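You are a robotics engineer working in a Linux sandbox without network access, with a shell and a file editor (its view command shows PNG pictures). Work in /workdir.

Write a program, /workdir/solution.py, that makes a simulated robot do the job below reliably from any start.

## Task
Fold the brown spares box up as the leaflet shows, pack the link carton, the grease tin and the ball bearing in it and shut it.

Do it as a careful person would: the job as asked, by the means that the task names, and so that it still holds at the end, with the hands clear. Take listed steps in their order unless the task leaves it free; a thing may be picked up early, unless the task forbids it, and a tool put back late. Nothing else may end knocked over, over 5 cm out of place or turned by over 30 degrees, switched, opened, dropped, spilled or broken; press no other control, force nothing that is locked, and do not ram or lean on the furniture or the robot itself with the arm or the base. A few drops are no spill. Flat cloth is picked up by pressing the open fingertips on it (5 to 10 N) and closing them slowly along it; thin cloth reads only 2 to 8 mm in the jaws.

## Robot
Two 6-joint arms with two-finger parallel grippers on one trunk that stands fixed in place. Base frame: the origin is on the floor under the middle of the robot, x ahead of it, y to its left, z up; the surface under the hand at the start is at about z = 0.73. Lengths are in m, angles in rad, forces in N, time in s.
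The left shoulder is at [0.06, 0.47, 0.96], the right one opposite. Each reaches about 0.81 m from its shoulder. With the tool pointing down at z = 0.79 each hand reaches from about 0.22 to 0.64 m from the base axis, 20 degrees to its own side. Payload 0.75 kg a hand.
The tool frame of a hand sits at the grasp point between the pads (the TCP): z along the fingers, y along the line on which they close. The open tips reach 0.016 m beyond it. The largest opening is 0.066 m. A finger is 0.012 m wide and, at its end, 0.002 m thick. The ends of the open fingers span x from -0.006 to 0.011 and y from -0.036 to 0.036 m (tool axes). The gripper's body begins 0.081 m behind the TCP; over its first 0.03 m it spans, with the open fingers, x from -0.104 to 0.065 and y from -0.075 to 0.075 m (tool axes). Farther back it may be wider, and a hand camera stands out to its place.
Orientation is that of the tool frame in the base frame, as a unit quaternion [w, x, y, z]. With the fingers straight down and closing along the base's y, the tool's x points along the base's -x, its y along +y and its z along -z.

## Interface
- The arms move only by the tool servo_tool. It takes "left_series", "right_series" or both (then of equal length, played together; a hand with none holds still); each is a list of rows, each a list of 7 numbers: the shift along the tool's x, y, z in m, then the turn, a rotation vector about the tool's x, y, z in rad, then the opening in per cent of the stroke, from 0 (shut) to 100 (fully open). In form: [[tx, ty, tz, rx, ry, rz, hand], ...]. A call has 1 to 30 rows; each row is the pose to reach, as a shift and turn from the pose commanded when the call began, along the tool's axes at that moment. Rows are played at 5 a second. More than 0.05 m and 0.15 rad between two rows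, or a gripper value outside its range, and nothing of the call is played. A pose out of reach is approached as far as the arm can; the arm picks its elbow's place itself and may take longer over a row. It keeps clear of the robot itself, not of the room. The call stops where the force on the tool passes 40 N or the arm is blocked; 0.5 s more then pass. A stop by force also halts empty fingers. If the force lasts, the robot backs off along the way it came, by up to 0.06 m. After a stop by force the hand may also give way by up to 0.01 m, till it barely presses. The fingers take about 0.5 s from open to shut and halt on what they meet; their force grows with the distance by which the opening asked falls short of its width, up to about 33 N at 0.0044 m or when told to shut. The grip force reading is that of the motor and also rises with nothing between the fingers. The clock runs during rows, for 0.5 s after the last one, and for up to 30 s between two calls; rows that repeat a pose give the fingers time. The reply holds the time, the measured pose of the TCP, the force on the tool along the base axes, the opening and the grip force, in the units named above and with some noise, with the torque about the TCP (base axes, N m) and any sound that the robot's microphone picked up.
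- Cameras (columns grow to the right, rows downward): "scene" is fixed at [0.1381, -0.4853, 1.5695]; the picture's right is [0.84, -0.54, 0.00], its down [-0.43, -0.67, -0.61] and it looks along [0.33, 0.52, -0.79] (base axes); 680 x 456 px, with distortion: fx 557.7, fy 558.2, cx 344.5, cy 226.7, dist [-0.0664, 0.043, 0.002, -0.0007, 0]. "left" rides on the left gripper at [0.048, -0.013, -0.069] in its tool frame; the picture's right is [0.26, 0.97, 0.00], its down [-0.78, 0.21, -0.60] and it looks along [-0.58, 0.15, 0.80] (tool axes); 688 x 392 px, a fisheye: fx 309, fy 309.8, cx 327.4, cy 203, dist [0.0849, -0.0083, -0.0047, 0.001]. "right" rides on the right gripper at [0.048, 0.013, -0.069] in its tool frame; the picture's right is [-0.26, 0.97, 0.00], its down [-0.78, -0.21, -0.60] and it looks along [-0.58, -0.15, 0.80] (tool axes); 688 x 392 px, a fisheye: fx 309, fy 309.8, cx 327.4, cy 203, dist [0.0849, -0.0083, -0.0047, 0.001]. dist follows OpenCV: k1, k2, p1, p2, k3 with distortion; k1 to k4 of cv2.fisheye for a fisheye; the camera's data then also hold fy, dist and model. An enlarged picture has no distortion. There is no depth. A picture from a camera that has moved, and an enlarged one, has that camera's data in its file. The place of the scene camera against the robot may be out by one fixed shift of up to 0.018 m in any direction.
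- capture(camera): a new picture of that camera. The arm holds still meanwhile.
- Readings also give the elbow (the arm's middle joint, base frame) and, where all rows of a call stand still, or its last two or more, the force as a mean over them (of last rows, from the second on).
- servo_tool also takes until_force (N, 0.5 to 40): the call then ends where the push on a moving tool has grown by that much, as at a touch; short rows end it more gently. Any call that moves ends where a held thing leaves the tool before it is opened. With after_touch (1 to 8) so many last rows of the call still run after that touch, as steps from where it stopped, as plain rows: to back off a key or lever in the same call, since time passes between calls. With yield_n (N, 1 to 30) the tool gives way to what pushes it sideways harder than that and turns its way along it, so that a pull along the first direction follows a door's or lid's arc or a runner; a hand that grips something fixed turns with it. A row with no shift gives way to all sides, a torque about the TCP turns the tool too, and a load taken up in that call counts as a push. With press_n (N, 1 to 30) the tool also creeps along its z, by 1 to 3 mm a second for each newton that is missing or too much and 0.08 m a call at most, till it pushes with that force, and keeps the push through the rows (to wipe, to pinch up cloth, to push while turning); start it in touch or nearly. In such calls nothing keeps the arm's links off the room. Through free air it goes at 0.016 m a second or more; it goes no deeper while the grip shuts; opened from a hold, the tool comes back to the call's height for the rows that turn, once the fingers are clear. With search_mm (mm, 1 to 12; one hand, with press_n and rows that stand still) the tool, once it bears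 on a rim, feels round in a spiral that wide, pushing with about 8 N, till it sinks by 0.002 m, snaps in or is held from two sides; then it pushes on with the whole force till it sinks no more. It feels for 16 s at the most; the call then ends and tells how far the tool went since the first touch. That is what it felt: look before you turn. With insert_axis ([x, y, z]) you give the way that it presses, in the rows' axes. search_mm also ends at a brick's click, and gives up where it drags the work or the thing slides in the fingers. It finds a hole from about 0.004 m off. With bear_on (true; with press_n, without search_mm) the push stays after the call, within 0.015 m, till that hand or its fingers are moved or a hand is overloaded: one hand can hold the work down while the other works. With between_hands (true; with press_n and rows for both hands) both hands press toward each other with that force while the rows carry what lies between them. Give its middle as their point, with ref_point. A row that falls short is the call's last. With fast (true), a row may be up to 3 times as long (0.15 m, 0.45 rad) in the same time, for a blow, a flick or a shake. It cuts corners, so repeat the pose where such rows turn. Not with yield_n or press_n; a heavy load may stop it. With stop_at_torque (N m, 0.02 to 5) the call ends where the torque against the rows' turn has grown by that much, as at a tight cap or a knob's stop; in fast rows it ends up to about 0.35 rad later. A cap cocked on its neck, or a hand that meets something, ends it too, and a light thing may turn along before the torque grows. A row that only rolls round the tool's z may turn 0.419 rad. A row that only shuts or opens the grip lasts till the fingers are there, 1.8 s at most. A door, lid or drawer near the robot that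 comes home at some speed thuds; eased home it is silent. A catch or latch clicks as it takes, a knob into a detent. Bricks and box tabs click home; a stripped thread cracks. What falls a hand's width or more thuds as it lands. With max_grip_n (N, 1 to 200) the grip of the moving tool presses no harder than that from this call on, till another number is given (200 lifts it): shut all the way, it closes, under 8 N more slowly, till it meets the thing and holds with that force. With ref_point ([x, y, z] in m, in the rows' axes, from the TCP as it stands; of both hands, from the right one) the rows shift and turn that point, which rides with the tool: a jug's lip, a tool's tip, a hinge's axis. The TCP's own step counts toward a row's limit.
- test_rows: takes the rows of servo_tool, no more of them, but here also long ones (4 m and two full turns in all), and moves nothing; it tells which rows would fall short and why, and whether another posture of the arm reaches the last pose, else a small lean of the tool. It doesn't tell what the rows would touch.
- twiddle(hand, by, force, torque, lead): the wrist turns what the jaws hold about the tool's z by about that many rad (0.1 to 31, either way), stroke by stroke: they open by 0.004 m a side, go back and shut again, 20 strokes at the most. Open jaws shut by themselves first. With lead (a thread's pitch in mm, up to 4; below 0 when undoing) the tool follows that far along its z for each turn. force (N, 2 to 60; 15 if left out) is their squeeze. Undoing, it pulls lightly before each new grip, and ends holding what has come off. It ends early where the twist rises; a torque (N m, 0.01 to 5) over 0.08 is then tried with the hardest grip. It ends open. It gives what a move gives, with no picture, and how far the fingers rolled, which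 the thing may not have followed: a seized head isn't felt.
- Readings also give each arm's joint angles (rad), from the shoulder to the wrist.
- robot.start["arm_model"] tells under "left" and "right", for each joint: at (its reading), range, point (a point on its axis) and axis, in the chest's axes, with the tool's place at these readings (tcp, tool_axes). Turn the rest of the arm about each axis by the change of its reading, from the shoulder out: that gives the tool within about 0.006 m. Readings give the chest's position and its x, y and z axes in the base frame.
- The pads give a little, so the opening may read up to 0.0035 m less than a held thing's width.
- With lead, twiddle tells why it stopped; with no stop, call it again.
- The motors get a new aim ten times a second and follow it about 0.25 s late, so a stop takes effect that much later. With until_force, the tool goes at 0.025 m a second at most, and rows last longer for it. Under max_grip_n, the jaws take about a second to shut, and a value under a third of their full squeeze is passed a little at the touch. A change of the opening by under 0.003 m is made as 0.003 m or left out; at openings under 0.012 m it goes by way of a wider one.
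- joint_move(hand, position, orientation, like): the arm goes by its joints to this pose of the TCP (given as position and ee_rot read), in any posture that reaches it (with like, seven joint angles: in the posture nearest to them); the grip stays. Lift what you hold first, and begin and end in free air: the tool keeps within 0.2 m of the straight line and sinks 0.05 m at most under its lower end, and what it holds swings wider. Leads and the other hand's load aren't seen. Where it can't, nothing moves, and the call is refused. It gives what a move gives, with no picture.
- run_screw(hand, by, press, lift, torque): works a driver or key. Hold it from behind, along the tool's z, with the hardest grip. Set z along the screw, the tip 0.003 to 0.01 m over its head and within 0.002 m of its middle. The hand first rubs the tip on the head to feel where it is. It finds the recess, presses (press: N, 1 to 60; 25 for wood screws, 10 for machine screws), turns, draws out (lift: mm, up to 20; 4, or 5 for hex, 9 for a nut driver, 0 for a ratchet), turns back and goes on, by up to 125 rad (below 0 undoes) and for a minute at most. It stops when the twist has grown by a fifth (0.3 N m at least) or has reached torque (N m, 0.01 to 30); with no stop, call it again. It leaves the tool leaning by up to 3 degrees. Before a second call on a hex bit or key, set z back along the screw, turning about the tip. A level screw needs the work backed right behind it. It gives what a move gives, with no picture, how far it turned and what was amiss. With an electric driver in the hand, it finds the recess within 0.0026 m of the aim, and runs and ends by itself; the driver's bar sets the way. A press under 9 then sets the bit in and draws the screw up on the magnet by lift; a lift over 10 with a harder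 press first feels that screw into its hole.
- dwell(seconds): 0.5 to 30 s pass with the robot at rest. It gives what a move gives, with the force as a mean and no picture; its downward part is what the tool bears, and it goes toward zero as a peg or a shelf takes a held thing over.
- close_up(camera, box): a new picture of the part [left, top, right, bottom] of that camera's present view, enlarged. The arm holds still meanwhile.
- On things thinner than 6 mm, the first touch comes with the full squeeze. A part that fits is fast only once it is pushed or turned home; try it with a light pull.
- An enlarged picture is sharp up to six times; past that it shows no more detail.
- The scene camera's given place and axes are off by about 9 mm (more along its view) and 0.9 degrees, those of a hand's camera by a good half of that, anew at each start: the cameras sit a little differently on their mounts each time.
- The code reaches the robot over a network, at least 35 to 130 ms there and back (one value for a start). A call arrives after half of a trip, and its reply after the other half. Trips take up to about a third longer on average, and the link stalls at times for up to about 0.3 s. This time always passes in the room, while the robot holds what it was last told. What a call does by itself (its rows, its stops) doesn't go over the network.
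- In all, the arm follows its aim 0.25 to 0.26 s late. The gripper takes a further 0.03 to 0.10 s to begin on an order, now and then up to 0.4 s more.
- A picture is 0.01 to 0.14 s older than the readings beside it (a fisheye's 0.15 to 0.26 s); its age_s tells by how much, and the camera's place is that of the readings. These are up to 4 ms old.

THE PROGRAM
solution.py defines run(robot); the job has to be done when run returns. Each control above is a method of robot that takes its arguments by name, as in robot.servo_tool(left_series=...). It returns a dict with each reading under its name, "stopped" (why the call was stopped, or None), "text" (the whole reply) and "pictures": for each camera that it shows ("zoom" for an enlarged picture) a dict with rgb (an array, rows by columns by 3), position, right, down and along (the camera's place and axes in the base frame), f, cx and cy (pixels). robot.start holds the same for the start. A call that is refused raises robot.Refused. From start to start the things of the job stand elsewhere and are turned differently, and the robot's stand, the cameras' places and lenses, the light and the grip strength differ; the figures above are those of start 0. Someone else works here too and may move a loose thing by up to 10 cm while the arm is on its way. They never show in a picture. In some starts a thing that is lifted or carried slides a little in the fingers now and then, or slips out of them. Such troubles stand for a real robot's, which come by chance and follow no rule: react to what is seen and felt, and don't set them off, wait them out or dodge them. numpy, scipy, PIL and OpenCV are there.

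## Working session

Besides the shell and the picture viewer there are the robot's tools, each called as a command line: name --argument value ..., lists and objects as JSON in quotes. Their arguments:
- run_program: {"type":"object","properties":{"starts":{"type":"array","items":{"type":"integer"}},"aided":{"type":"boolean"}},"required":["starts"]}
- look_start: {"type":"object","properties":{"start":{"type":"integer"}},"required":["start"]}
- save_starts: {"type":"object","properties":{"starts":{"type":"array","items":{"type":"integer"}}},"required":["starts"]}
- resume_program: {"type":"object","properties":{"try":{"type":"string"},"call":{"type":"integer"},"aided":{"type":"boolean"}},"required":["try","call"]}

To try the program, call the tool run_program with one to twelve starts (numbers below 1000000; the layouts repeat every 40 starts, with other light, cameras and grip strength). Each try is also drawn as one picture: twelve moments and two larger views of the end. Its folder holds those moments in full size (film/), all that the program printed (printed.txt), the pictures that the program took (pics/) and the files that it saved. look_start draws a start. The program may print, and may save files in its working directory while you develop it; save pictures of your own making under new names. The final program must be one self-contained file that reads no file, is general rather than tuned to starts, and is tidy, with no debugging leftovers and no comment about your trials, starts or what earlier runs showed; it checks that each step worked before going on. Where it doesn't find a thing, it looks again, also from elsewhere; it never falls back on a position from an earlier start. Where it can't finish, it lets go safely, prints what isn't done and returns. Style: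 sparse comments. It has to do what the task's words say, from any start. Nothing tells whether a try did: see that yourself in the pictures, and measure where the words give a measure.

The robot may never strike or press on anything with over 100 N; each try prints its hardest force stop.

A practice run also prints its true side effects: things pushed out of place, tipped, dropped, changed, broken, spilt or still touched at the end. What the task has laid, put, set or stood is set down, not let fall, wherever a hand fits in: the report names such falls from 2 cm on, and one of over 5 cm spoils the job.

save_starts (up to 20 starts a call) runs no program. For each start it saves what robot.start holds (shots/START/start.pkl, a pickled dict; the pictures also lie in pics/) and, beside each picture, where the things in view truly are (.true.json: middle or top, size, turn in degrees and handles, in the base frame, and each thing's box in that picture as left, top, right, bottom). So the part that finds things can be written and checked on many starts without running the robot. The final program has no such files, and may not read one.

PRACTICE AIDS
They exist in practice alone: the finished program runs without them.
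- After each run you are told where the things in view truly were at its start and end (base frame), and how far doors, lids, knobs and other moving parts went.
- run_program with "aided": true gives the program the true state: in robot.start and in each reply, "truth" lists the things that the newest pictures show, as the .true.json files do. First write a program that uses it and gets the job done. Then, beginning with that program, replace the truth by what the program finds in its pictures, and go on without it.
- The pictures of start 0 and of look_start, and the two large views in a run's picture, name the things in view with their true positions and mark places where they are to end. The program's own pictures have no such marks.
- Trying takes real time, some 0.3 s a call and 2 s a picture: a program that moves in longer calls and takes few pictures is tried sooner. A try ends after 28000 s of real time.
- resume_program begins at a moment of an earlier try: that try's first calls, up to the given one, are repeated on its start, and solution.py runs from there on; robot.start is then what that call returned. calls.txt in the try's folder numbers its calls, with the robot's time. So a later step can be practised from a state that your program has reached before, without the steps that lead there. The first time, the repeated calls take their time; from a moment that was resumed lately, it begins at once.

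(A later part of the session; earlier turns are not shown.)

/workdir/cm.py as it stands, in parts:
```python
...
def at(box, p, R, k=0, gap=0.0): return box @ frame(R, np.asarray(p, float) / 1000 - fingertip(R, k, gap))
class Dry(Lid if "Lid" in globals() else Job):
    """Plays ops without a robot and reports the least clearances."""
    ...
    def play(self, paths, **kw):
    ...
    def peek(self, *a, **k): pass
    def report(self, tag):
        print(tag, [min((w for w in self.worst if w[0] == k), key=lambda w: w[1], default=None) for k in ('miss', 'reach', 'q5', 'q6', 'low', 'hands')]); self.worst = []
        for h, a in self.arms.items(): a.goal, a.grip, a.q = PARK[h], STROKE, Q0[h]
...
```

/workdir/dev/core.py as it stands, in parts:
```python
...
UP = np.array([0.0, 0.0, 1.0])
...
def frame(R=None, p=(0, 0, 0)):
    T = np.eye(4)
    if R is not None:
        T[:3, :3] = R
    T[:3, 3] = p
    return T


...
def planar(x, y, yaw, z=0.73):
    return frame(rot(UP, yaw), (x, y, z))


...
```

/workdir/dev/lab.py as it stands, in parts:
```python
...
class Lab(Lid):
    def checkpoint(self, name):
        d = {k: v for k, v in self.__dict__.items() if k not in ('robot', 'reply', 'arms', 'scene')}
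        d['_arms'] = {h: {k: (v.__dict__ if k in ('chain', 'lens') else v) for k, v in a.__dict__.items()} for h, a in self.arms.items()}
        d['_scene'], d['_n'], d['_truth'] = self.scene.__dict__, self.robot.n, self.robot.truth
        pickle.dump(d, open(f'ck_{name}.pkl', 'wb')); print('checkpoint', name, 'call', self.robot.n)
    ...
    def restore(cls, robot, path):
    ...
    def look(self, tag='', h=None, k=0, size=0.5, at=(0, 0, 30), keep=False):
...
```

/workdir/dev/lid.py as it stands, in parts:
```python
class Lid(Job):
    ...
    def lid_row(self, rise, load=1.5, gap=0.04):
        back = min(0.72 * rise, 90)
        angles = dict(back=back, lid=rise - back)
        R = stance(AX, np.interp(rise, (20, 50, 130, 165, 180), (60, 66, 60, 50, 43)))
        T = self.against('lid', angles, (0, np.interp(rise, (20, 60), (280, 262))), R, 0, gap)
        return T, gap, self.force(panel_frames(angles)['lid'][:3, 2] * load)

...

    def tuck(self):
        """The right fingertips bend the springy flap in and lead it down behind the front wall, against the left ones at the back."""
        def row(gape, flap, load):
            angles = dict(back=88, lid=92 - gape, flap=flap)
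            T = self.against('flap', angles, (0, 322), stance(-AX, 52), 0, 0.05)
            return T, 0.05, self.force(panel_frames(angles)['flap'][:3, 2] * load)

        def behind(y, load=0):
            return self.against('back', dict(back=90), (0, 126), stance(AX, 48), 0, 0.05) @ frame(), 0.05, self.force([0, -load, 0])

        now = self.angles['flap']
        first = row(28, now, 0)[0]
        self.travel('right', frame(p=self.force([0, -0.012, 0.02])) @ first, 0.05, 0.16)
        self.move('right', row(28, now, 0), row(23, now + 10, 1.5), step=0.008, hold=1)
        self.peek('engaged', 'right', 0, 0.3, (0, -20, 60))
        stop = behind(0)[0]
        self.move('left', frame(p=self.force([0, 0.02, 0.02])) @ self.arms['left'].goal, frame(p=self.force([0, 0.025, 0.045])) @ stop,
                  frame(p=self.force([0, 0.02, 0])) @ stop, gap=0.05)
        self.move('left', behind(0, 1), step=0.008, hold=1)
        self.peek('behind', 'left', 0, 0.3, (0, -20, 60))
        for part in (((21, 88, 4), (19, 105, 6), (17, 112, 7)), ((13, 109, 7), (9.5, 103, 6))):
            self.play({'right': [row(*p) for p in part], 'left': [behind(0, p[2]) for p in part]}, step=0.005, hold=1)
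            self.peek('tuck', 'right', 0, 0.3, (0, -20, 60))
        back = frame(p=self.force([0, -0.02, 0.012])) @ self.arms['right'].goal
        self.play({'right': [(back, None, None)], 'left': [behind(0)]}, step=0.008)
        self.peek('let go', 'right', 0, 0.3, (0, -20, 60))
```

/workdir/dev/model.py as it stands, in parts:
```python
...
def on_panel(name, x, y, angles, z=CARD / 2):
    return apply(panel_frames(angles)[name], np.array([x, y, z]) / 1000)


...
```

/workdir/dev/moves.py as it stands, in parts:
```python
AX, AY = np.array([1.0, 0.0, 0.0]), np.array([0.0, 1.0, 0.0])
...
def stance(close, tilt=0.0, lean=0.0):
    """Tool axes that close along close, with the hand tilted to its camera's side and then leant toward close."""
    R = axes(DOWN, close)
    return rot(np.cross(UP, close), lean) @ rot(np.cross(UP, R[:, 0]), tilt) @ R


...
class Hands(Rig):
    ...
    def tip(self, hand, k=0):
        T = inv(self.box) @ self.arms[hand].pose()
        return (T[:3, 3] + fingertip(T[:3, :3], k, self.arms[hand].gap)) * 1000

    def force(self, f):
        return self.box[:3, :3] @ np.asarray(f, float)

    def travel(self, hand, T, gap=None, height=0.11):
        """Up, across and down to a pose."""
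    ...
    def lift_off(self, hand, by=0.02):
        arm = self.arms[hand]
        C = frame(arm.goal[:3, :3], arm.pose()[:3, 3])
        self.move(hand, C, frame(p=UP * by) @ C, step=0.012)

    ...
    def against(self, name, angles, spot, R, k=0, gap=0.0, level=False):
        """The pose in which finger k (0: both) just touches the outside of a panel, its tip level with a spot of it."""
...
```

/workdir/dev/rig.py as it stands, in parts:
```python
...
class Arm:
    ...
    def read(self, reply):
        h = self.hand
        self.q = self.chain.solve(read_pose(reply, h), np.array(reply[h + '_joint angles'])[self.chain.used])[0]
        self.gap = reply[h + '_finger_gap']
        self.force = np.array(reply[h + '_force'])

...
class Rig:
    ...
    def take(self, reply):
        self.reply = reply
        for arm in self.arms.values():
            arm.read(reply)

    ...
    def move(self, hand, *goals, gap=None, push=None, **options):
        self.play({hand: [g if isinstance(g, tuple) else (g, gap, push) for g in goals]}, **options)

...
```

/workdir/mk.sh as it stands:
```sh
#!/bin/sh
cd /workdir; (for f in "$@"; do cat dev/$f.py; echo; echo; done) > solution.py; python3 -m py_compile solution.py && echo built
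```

resume_program --try "062_start12" --call 571 --aided true

```text
start 12: the program ran to its end; ended at 1029 s after 56 calls; force stops 0; side effects: none; picture: runs/063_start12/film.png
truly, at the start (base frame, m): brown spares box middle [0.421, 0.032, 0.731], turned -1.0 degrees; link carton middle [0.562, -0.223, 0.739], turned -148.0 degrees; brown spares box inside top [0.421, 0.034, 0.733], turned -1.0 degrees; grease tin middle [0.316, -0.218, 0.739], turned 109.0 degrees; ball bearing middle [0.461, -0.201, 0.739], turned -28.0 degrees; brown spares box left side middle [0.314, 0.034, 0.731], turned to 0.0 degrees (shut 90.0, open 0.0); brown spares box left back ear middle [0.316, 0.145, 0.731], turned to 0.0 degrees (shut 90.0, open 0.0); brown spares box back wall middle [0.423, 0.144, 0.731], turned to -0.0 degrees (shut 90.0, open 0.0); wheel fork middle [0.404, -0.439, 0.751], turned -88.0 degrees; brown spares box left front ear middle [0.312, -0.078, 0.731], turned to -0.0 degrees (shut 90.0, open 0.0); brown spares box left lid wing middle [0.329, 0.255, 0.731], turned to 0.0 degrees (shut 90.0, open 0.0); brown spares box inner wall middle [0.417, -0.136, 0.731], turned to 0.0 degrees (shut 90.0, open 0.0); brown spares box front wall middle [0.418, -0.08, 0.731], turned to -0.0 degrees (shut 90.0, open 0.0); brown spares box lid middle [0.425, 0.25, 0.731], turned to 0.0 degrees (shut 90.0, open 0.0); wheel fork middle [0.274, -0.437, 0.751], turned -92.0 degrees; wheel fork middle [0.404, -0.509, 0.751], turned -93.0 degrees
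truly, at the end (base frame, m): brown spares box middle [0.369, -0.147, 0.731], turned -5.0 degrees; link carton middle [0.375, -0.12, 0.742], turned 174.0 degrees; brown spares box inside top [0.369, -0.145, 0.733], turned -5.0 degrees; grease tin middle [0.335, -0.163, 0.742], turned 103.0 degrees; ball bearing middle [0.406, -0.168, 0.742], turned -32.0 degrees; brown spares box wall top middle [0.362, -0.23, 0.782], turned to 87.8 degrees (shut 90.0, open 0.0); brown spares box inner wall middle [0.362, -0.226, 0.757], turned to 91.4 degrees (shut 90.0, open 0.0); brown spares box front wall middle [0.362, -0.234, 0.757], turned to 89.4 degrees (shut 90.0, open 0.0); brown spares box left front ear middle [0.31, -0.226, 0.756], turned to 89.6 degrees (shut 90.0, open 0.0); brown spares box right front ear middle [0.414, -0.235, 0.757], turned to 89.6 degrees (shut 90.0, open 0.0); brown spares box left side middle [0.288, -0.14, 0.757], turned to 90.2 degrees (shut 90.0, open 0.0); brown spares box right side middle [0.451, -0.154, 0.757], turned to 89.9 degrees (shut 90.0, open 0.0); brown spares box left back ear middle [0.323, -0.06, 0.756], turned to 89.8 degrees (shut 90.0, open 0.0); brown spares box right back ear middle [0.43, -0.069, 0.757], turned to 90.7 degrees (shut 90.0, open 0.0); brown spares box back wall middle [0.378, -0.044, 0.75], turned to 48.5 degrees (shut 90.0, open 0.0); brown spares box left lid wing middle [0.306, -0.033, 0.855], turned to 101.4 degrees (shut 90.0, open 0.0)
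truly, parts that move: brown spares box left side turns from 90 (shut) to 0 (open) degrees: 0 at the start, 0 to 90.3 on the way, 90.2 at the end; brown spares box left back ear turns from 90 (shut) to 0 (open) degrees: 0 at the start, 0 to 172 on the way, 89.8 at the end; brown spares box back wall turns from 90 (shut) to 0 (open) degrees: -0 at the start, -0 to 90.5 on the way, 48.5 at the end; brown spares box left front ear turns from 90 (shut) to 0 (open) degrees: -0 at the start, -0 to 89.6 on the way, 89.6 at the end; brown spares box left lid wing turns from 90 (shut) to 0 (open) degrees: 0 at the start, 0 to 172 on the way, 101.4 at the end; brown spares box inner wall turns from 90 (shut) to 0 (open) degrees: 0 at the start, 0 to 91.8 on the way, 91.4 at the end; brown spares box front wall turns from 90 (shut) to 0 (open) degrees: -0 at the start, -0 to 89.9 on the way, 89.4 at the end; brown spares box lid turns from 90 (shut) to 0 (open) degrees: 0 at the start, -0.6 to 65.8 on the way, 36.6 at the end
ed  | flap=51 wing+=96 wing-=102 ??? | off [-1. -0.] 0 
122  | flap=51 lid=30 wing+=96 wing-=101 ??? | off [-2. -1.] 0 
   604l -18.7,-21.8,108.9 / 20.6,-21.8,109.0 g39.3/0 F-3,6,2 d1,0,-1 r-0.1,-0.0,0.1
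152  | flap=51 lid=61 wing+=96 wing-=101 ??? | off [-2. -2.] 0 
checkpoint over call 605
   606r 23.5,-90.5,138.2 / -26.7,-90.3,138.5 g50.2/0 F-2,-0,1 d-2,-1,-1 r-0.0,0.3,0.4
   607r 25.1,-80.4,100.4 / -24.9,-80.3,100.3 g50.0/0 F1,0,1 d0,1,0 r0.1,0.2,0.0
engaged tip [  0.1 -80.4 100.3] F [0.9 0.2 0.9] gap 50 | flap=64 lid=66 wing+=96 wing-=101 ??? | off [0. 0.] 0 
   609l -24.7,112.3,37.1 / 25.3,112.3,37.1 g50.0/0 F-2,2,2 d0,1,-0 r0.1,0.3,-0.0
   610l -25.6,91.8,37.9 / 24.4,91.6,38.0 g50.0/0 F-2,4,1 d-1,0,1 r0.1,-0.2,0.2
behind tip [-0.6 91.7 38. ] F [-2.3  4.1  0.9] gap 50 | back=90 bear+=91 bear-=90 flap=65 lid=66 wing-=101 ??? | off [0. 0.] 0 
   612r 18.9,-59.3,76.5 / -31.3,-60.5,76.2 g50.2/0 F-2,-1,1 d-5,11,3 r-0.9,-0.5,-1.1
   612l -37.8,79.0,40.7 / 12.2,77.9,40.6 g50.0/0 F-1,2,-3 d-13,-12,3 r1.1,-0.4,0.8
tuck tip [ -6.2 -59.9  76.4] F [-1.5 -1.   1.2] gap 50 | back=81 bear+=91 bear-=90 flap=64 lid=39 wing-=101 ??? | off [ -0. -22.] -1 
   614r 22.1,-65.4,56.6 / -28.1,-66.5,56.0 g50.2/0 F0,-0,1 d-2,10,4 r-0.6,-0.9,-1.3
   614l -36.3,79.0,42.8 / 13.7,77.5,43.3 g50.0/0 F1,-1,-2 d-12,-12,6 r0.9,-0.6,1.5
tuck tip [ -3.  -65.9  56.3] F [ 0.1 -0.1  1.3] gap 50 | back=78 bear+=91 bear-=90 lid=39 wing-=101 ??? | off [ -0. -24.] -1 
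   616r 26.0,-95.7,64.5 / -24.2,-95.6,64.6 g50.2/0 F2,2,-3 d1,0,0 r0.0,-0.2,0.2
   616l -24.3,92.1,36.8 / 25.7,92.1,36.7 g50.0/0 F0,0,2 d1,1,-1 r0.1,-0.0,-0.1
let go tip [  0.9 -95.7  64.6] F [ 1.9  1.5 -3.3] gap 50 | back=60 bear+=91 bear-=90 lid=38 wing+=96 wing-=101 ??? | off [ -0. -24.] -1 
checkpoint tucked call 617
   618l -154.1,600.4,255.1 / -158.3,666.2,255.2 g65.9/0 F-2,-1,-2 d-0,-0,1 r-0.0,-0.3,0.3
   619r 22.3,-55.9,77.8 / -27.9,-56.2,78.2 g50.2/0 F-1,-1,1 d-3,-1,-2 r-0.5,0.2,-0.2
   620r 24.2,-54.6,61.4 / -26.0,-55.0,61.5 g50.2/0 F0,0,1 d-1,0,-1 r-0.3,0.1,-0.3
   621r 25.0,-54.3,52.8 / -25.2,-54.4,52.9 g50.2/0 F-0,-0,1 d-0,1,-0 r-0.1,-0.1,-0.0
   622r 21.4,-57.0,47.1 / -28.7,-57.4,47.6 g50.2/0 F0,-1,2 d-4,-2,-5 r-0.7,0.5,-0.2
pressed  | back=48 bear+=91 bear-=90 wing-=101 ??? | off [ -0. -24.] -1 
   624r 21.8,-56.4,68.8 / -28.4,-56.5,68.8 g50.2/0 F-0,-1,-2 d0,1,1 r-0.0,-0.1,-0.1
off  | back=48 bear+=91 bear-=90 wing-=101 ??? | off [ -0. -24.] -1 
later  | back=48 bear+=91 bear-=90 wing-=101 ??? | off [ -0. -24.] -1
```

```bash
cd /workdir && python3 mont.py 063 -9:-3 3 560 zoom
```

```text
(no output)
```

View /workdir/pics/m.png

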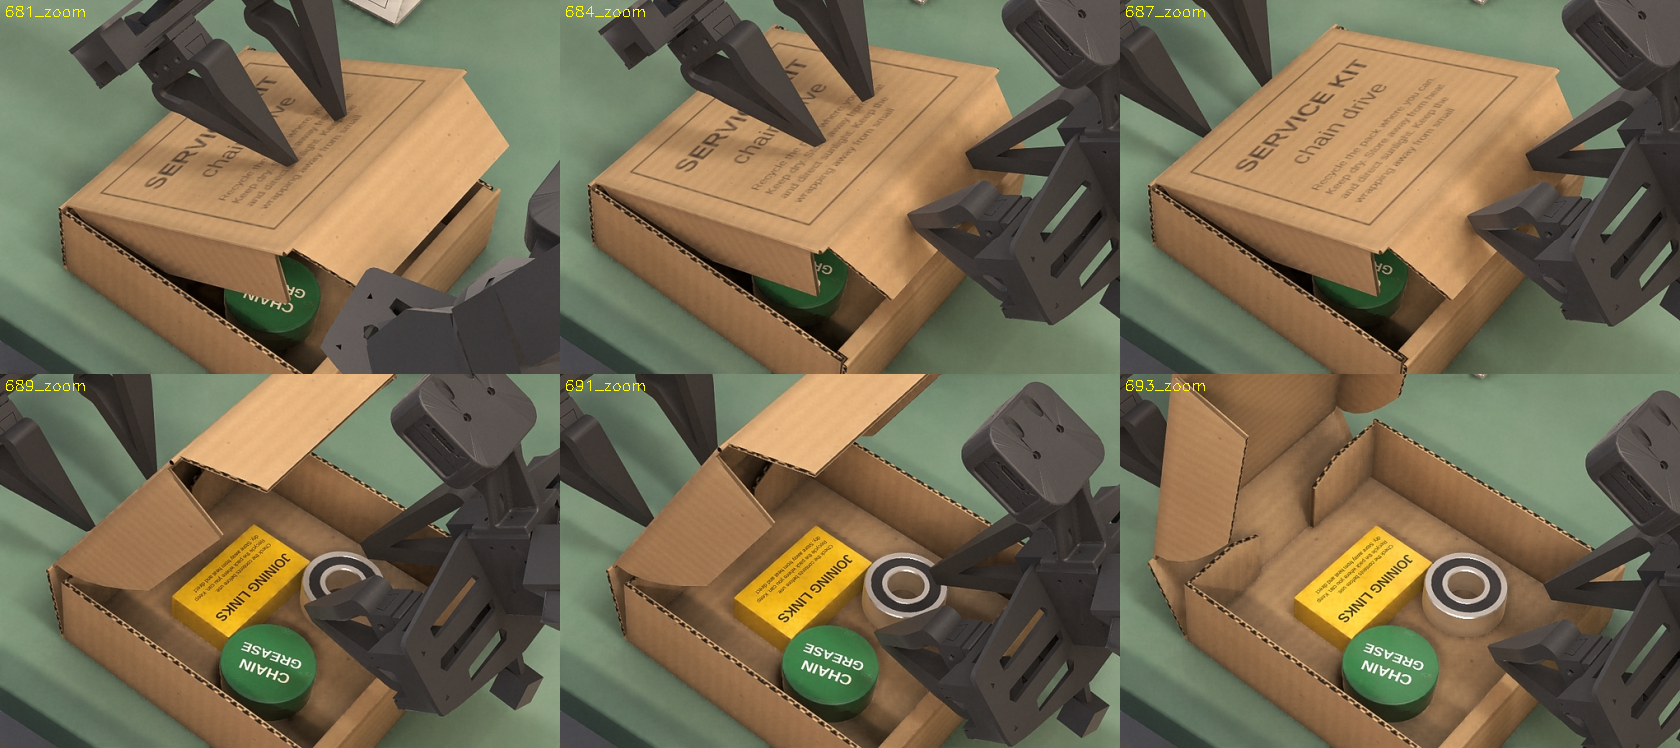

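```bash
cd /workdir && python3 - <<'EOF'
s=open('dev/lid.py').read()
a=s.index('    def tuck')
s=s[:a]+'''    def tuck(self):
        """One right finger keeps the lid down, the other bends the springy flap in; the left hand stands behind the box."""
        def tips(gape, flap):
            angles = dict(back=90, lid=90 - gape, flap=flap)
            return on_panel('lid', 0, 272, angles, 0) * 1000, on_panel('flap', 0, 321, angles, 0) * 1000

        def row(upper, lower, load=0.0, down=1.5):
            _, y, z = upper - lower
            gap = np.hypot(y, z) / 1000
            return self.at(lower, stance(AY, 0, -np.degrees(np.arctan2(z, y))), -1, gap), gap, self.force([0, load, -down])

        def both(*path, **options):
            self.play({'right': [row(*tips(gape, flap), load) for gape, flap, load in path],
                       'left': [(stop, 0.05, self.force([0, -load, 0])) for _, _, load in path]}, step=0.005, turn=0.06, hold=1, **options)

        now = self.angles['flap']
        first = row(*tips(28, now - 10))
        self.travel('right', frame(p=UP * 0.02) @ first[0], first[1], 0.16)
        self.move('right', row(*tips(23, now)), step=0.008, hold=1)
        self.peek('engaged', 'right', 0, 0.3, (0, -20, 60))
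        stop = self.against('back', dict(back=90), (0, 126), stance(AX, 48), 0, 0.05)
        self.move('left', frame(p=self.force([0, 0.02, 0.02])) @ self.arms['left'].goal, frame(p=self.force([0, 0.025, 0.045])) @ stop,
                  frame(p=self.force([0, 0.02, 0])) @ stop, gap=0.05)
        self.move('left', stop, step=0.008, hold=1)
        self.peek('behind', 'left', 0, 0.3, (0, -20, 60))
        load = 2.5
        both((21, 85, 1.5), (19, 100, 2), (18, 112, load))
        for _ in range(4):
            short = self.tip('left')[1] - self.tip('right', -1)[1] - (91.3 - tips(18, 112)[1][1])
            self.peek(f'short {short:.1f}', 'right', -1, 0.3, (0, -20, 60))
            if short < 2:
                break
            load += min(0.5 * short, 2.5)
            both((18, 112, load))
        both((13, 108, load), (9.5, 104, load))
        self.peek('tuck', 'right', -1, 0.3, (0, -20, 60))
        rest = np.array([0, -86, 57])
        self.play({'right': [row(tips(gape, 90)[0], rest, 0, 3) for gape in (7, 0)], 'left': [(stop, None, None)] * 2}, step=0.005, turn=0.06, hold=2)
        self.peek('shut', 'right', 1, 0.3, (0, -20, 60))
'''
s=s.replace("(0, np.interp(rise, (20, 60), (280, 262)))","(0, np.interp(rise, (20, 60, 125, 150), (280, 262, 250, 228)))")
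open('dev/lid.py','w').write(s)
EOF
./mk.sh core model vision kin rig calib moves pack job lid && cat > t3.py <<'EOF'
from cm import *
A={'side+':90,'side-':90,'bear+':90,'bear-':90,'fear+':90,'fear-':90,'inner':90,'top':90,'front':90,'wing+':98,'wing-':98,'flap':51}
for yc in (-0.126,):
  B=planar(0.378,yc,-4)
  d=Dry(B,A)
  d.move('left',d.lid_row(152)); d.tuck(); print(d.tip('left'),d.tip('right'),d.arms['right'].q);d.report(yc)
EOF
python3 t3.py; cat > dev/e17.py <<'EOF'
@guarded
def run(robot):
    g = Lab.restore(robot, '/workdir/runs/063_start12/ck_over.pkl'); g.mute = ('side', 'fear', 'top', 'inne', 'fron', 'bear')
    g.move('left', g.lid_row(152), step=0.01, hold=1); g.look('152', size=0.3, at=(0, 0, 60))
    g.trace = 'r'
    g.tuck()
    g.checkpoint('tucked'); g.trace = ''
    g.lift_off('right'); g.move('left', frame(p=[0, 0.03, 0]) @ g.arms['left'].goal); g.look('off', size=0.3, at=(0, 0, 60), keep=True)
    g.take(g.robot.dwell(seconds=20)); g.look('later', size=0.3, at=(0, 0, 60), keep=True)
EOF
./mk.sh core model vision kin rig calib moves pack job lid lab e17
```

```text
built
[-0.01 91.32 37.3 ] [ -0.   -67.35  55.05] [ 0.75  0.53  1.72 -0.09  0.97  0.87]
-0.126 [('miss', -0.0, 'left'), ('reach', -0.532, 'left'), ('q5', 0.45, 'left'), ('q6', -1.94, 'left'), ('low', 46, 'cam', 'left'), ('hands', -6, 'dummy', 'bar', array([ -0., -55., 144.]))]
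built
```

resume_program --try "063_start12" --call 605 --aided true

```text
start 12: the program ran to its end; ended at 1021 s after 19 calls; force stops 0; side effects: none; picture: runs/064_start12/film.png
truly, at the start (base frame, m): brown spares box middle [0.421, 0.032, 0.731], turned -1.0 degrees; link carton middle [0.562, -0.223, 0.739], turned -148.0 degrees; brown spares box inside top [0.421, 0.034, 0.733], turned -1.0 degrees; grease tin middle [0.316, -0.218, 0.739], turned 109.0 degrees; ball bearing middle [0.461, -0.201, 0.739], turned -28.0 degrees; brown spares box left side middle [0.314, 0.034, 0.731], turned to 0.0 degrees (shut 90.0, open 0.0); brown spares box left back ear middle [0.316, 0.145, 0.731], turned to 0.0 degrees (shut 90.0, open 0.0); brown spares box back wall middle [0.423, 0.144, 0.731], turned to -0.0 degrees (shut 90.0, open 0.0); wheel fork middle [0.404, -0.439, 0.751], turned -88.0 degrees; brown spares box left front ear middle [0.312, -0.078, 0.731], turned to -0.0 degrees (shut 90.0, open 0.0); brown spares box left lid wing middle [0.329, 0.255, 0.731], turned to 0.0 degrees (shut 90.0, open 0.0); brown spares box inner wall middle [0.417, -0.136, 0.731], turned to 0.0 degrees (shut 90.0, open 0.0); brown spares box front wall middle [0.418, -0.08, 0.731], turned to -0.0 degrees (shut 90.0, open 0.0); brown spares box lid middle [0.425, 0.25, 0.731], turned to 0.0 degrees (shut 90.0, open 0.0); wheel fork middle [0.274, -0.437, 0.751], turned -92.0 degrees; wheel fork middle [0.404, -0.509, 0.751], turned -93.0 degrees
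truly, at the end (base frame, m): brown spares box middle [0.371, -0.124, 0.731], turned -4.0 degrees; link carton middle [0.375, -0.1, 0.742], turned 174.0 degrees; brown spares box inside top [0.371, -0.122, 0.733], turned -4.0 degrees; brown spares box wall top middle [0.364, -0.207, 0.782], turned to 87.8 degrees (shut 90.0, open 0.0); brown spares box back wall middle [0.377, -0.037, 0.757], turned to 87.6 degrees (shut 90.0, open 0.0); brown spares box lid flap middle [0.365, -0.199, 0.759], turned to 86.7 degrees (shut 90.0, open 0.0); brown spares box inner wall middle [0.365, -0.204, 0.757], turned to 91.4 degrees (shut 90.0, open 0.0); brown spares box front wall middle [0.364, -0.211, 0.757], turned to 89.4 degrees (shut 90.0, open 0.0); brown spares box left back ear middle [0.324, -0.037, 0.756], turned to 89.7 degrees (shut 90.0, open 0.0); brown spares box right back ear middle [0.43, -0.045, 0.757], turned to 90.1 degrees (shut 90.0, open 0.0); brown spares box lid middle [0.371, -0.117, 0.781], turned to 93.0 degrees (shut 90.0, open 0.0); brown spares box right lid wing middle [0.446, -0.126, 0.761], turned to 95.6 degrees (shut 90.0, open 0.0); brown spares box left lid wing middle [0.298, -0.115, 0.762], turned to 101.4 degrees (shut 90.0, open 0.0); brown spares box right side middle [0.452, -0.13, 0.757], turned to 89.9 degrees (shut 90.0, open 0.0); brown spares box left side middle [0.289, -0.118, 0.757], turned to 90.2 degrees (shut 90.0, open 0.0); wheel fork middle [0.404, -0.439, 0.751], turned -88.0 degrees
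truly, parts that move: brown spares box left side turns from 90 (shut) to 0 (open) degrees: 0 at the start, 0 to 90.3 on the way, 90.2 at the end; brown spares box left back ear turns from 90 (shut) to 0 (open) degrees: 0 at the start, 0 to 172 on the way, 89.7 at the end; brown spares box back wall turns from 90 (shut) to 0 (open) degrees: -0 at the start, -0 to 90.5 on the way, 87.6 at the end; brown spares box left front ear turns from 90 (shut) to 0 (open) degrees: -0 at the start, -0 to 89.6 on the way, 89.6 at the end; brown spares box left lid wing turns from 90 (shut) to 0 (open) degrees: 0 at the start, 0 to 101.6 on the way, 101.4 at the end; brown spares box inner wall turns from 90 (shut) to 0 (open) degrees: 0 at the start, 0 to 91.8 on the way, 91.4 at the end; brown spares box front wall turns from 90 (shut) to 0 (open) degrees: -0 at the start, -0 to 89.9 on the way, 89.4 at the end; brown spares box lid turns from 90 (shut) to 0 (open) degrees: 0 at the start, -0.6 to 93 on the way, 93 at the end
   606l -22.8,6.5,94.7 / 16.5,6.3,94.8 g39.3/0 F4,-4,-1 d-3,-1,1 r0.3,0.1,0.3
152  | back=90 flap=51 lid=61 wing+=96 wing-=101 ??? | off [0. 0.] 0 
   608r -1.2,-81.1,140.7 / -1.3,-35.4,131.7 g46.6/0 F-2,-2,0 d-1,-3,-5 r0.5,0.6,-0.1
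   609r 1.2,-83.5,106.9 / 1.1,-36.9,105.8 g46.6/0 F3,2,-0 d1,-0,-0 r-0.0,0.1,-0.0
engaged tip [  1.1 -60.2 106.3] F [ 3.4  2.3 -0.3] gap 47 | back=90 flap=51 lid=66 wing+=96 wing-=101 ??? | off [0. 0.] 0 
behind tip [ 1.3 92.2 38.5] F [-3.   3.4  1. ] gap 50 | back=90 flap=51 lid=66 wing+=96 wing-=101 ??? | off [0. 0.] 0 
   614r 0.5,-69.8,81.0 / 0.3,-41.4,95.5 g31.9/0 F0,-2,1 d0,-0,0 r-0.0,0.0,-0.3
short 1.6 tip [  0.5 -69.8  81. ] F [ 0.4 -2.1  0.9] gap 32 | back=90 flap=107 lid=72 wing+=96 ??? | off [0. 0.] 0 
   616r 0.4,-73.7,56.0 / 0.5,-46.8,73.2 g31.9/1 F-0,-3,3 d0,0,-2 r0.3,-0.1,0.1
tuck tip [  0.4 -73.7  56. ] F [-0.1 -3.3  2.7] gap 32 | back=90 flap=104 lid=81 wing+=96 ??? | off [0. 0.] 0 
   618r -0.7,-86.9,55.4 / -0.8,-47.9,51.3 g39.3/0 F-2,-2,2 d-1,0,-2 r0.1,0.2,-0.2
shut tip [ -0.8 -47.9  51.3] F [-2.5 -2.3  2. ] gap 39 | back=90 flap=89 lid=91 wing+=96 ??? | off [ 0. -1.] 0 
checkpoint tucked call 619
off  | back=88 flap=87 lid=93 wing+=96 ??? | off [ 0. -1.] 0 
later  | back=88 flap=87 lid=93 wing+=96 ??? | off [ 0. -1.] 0
```

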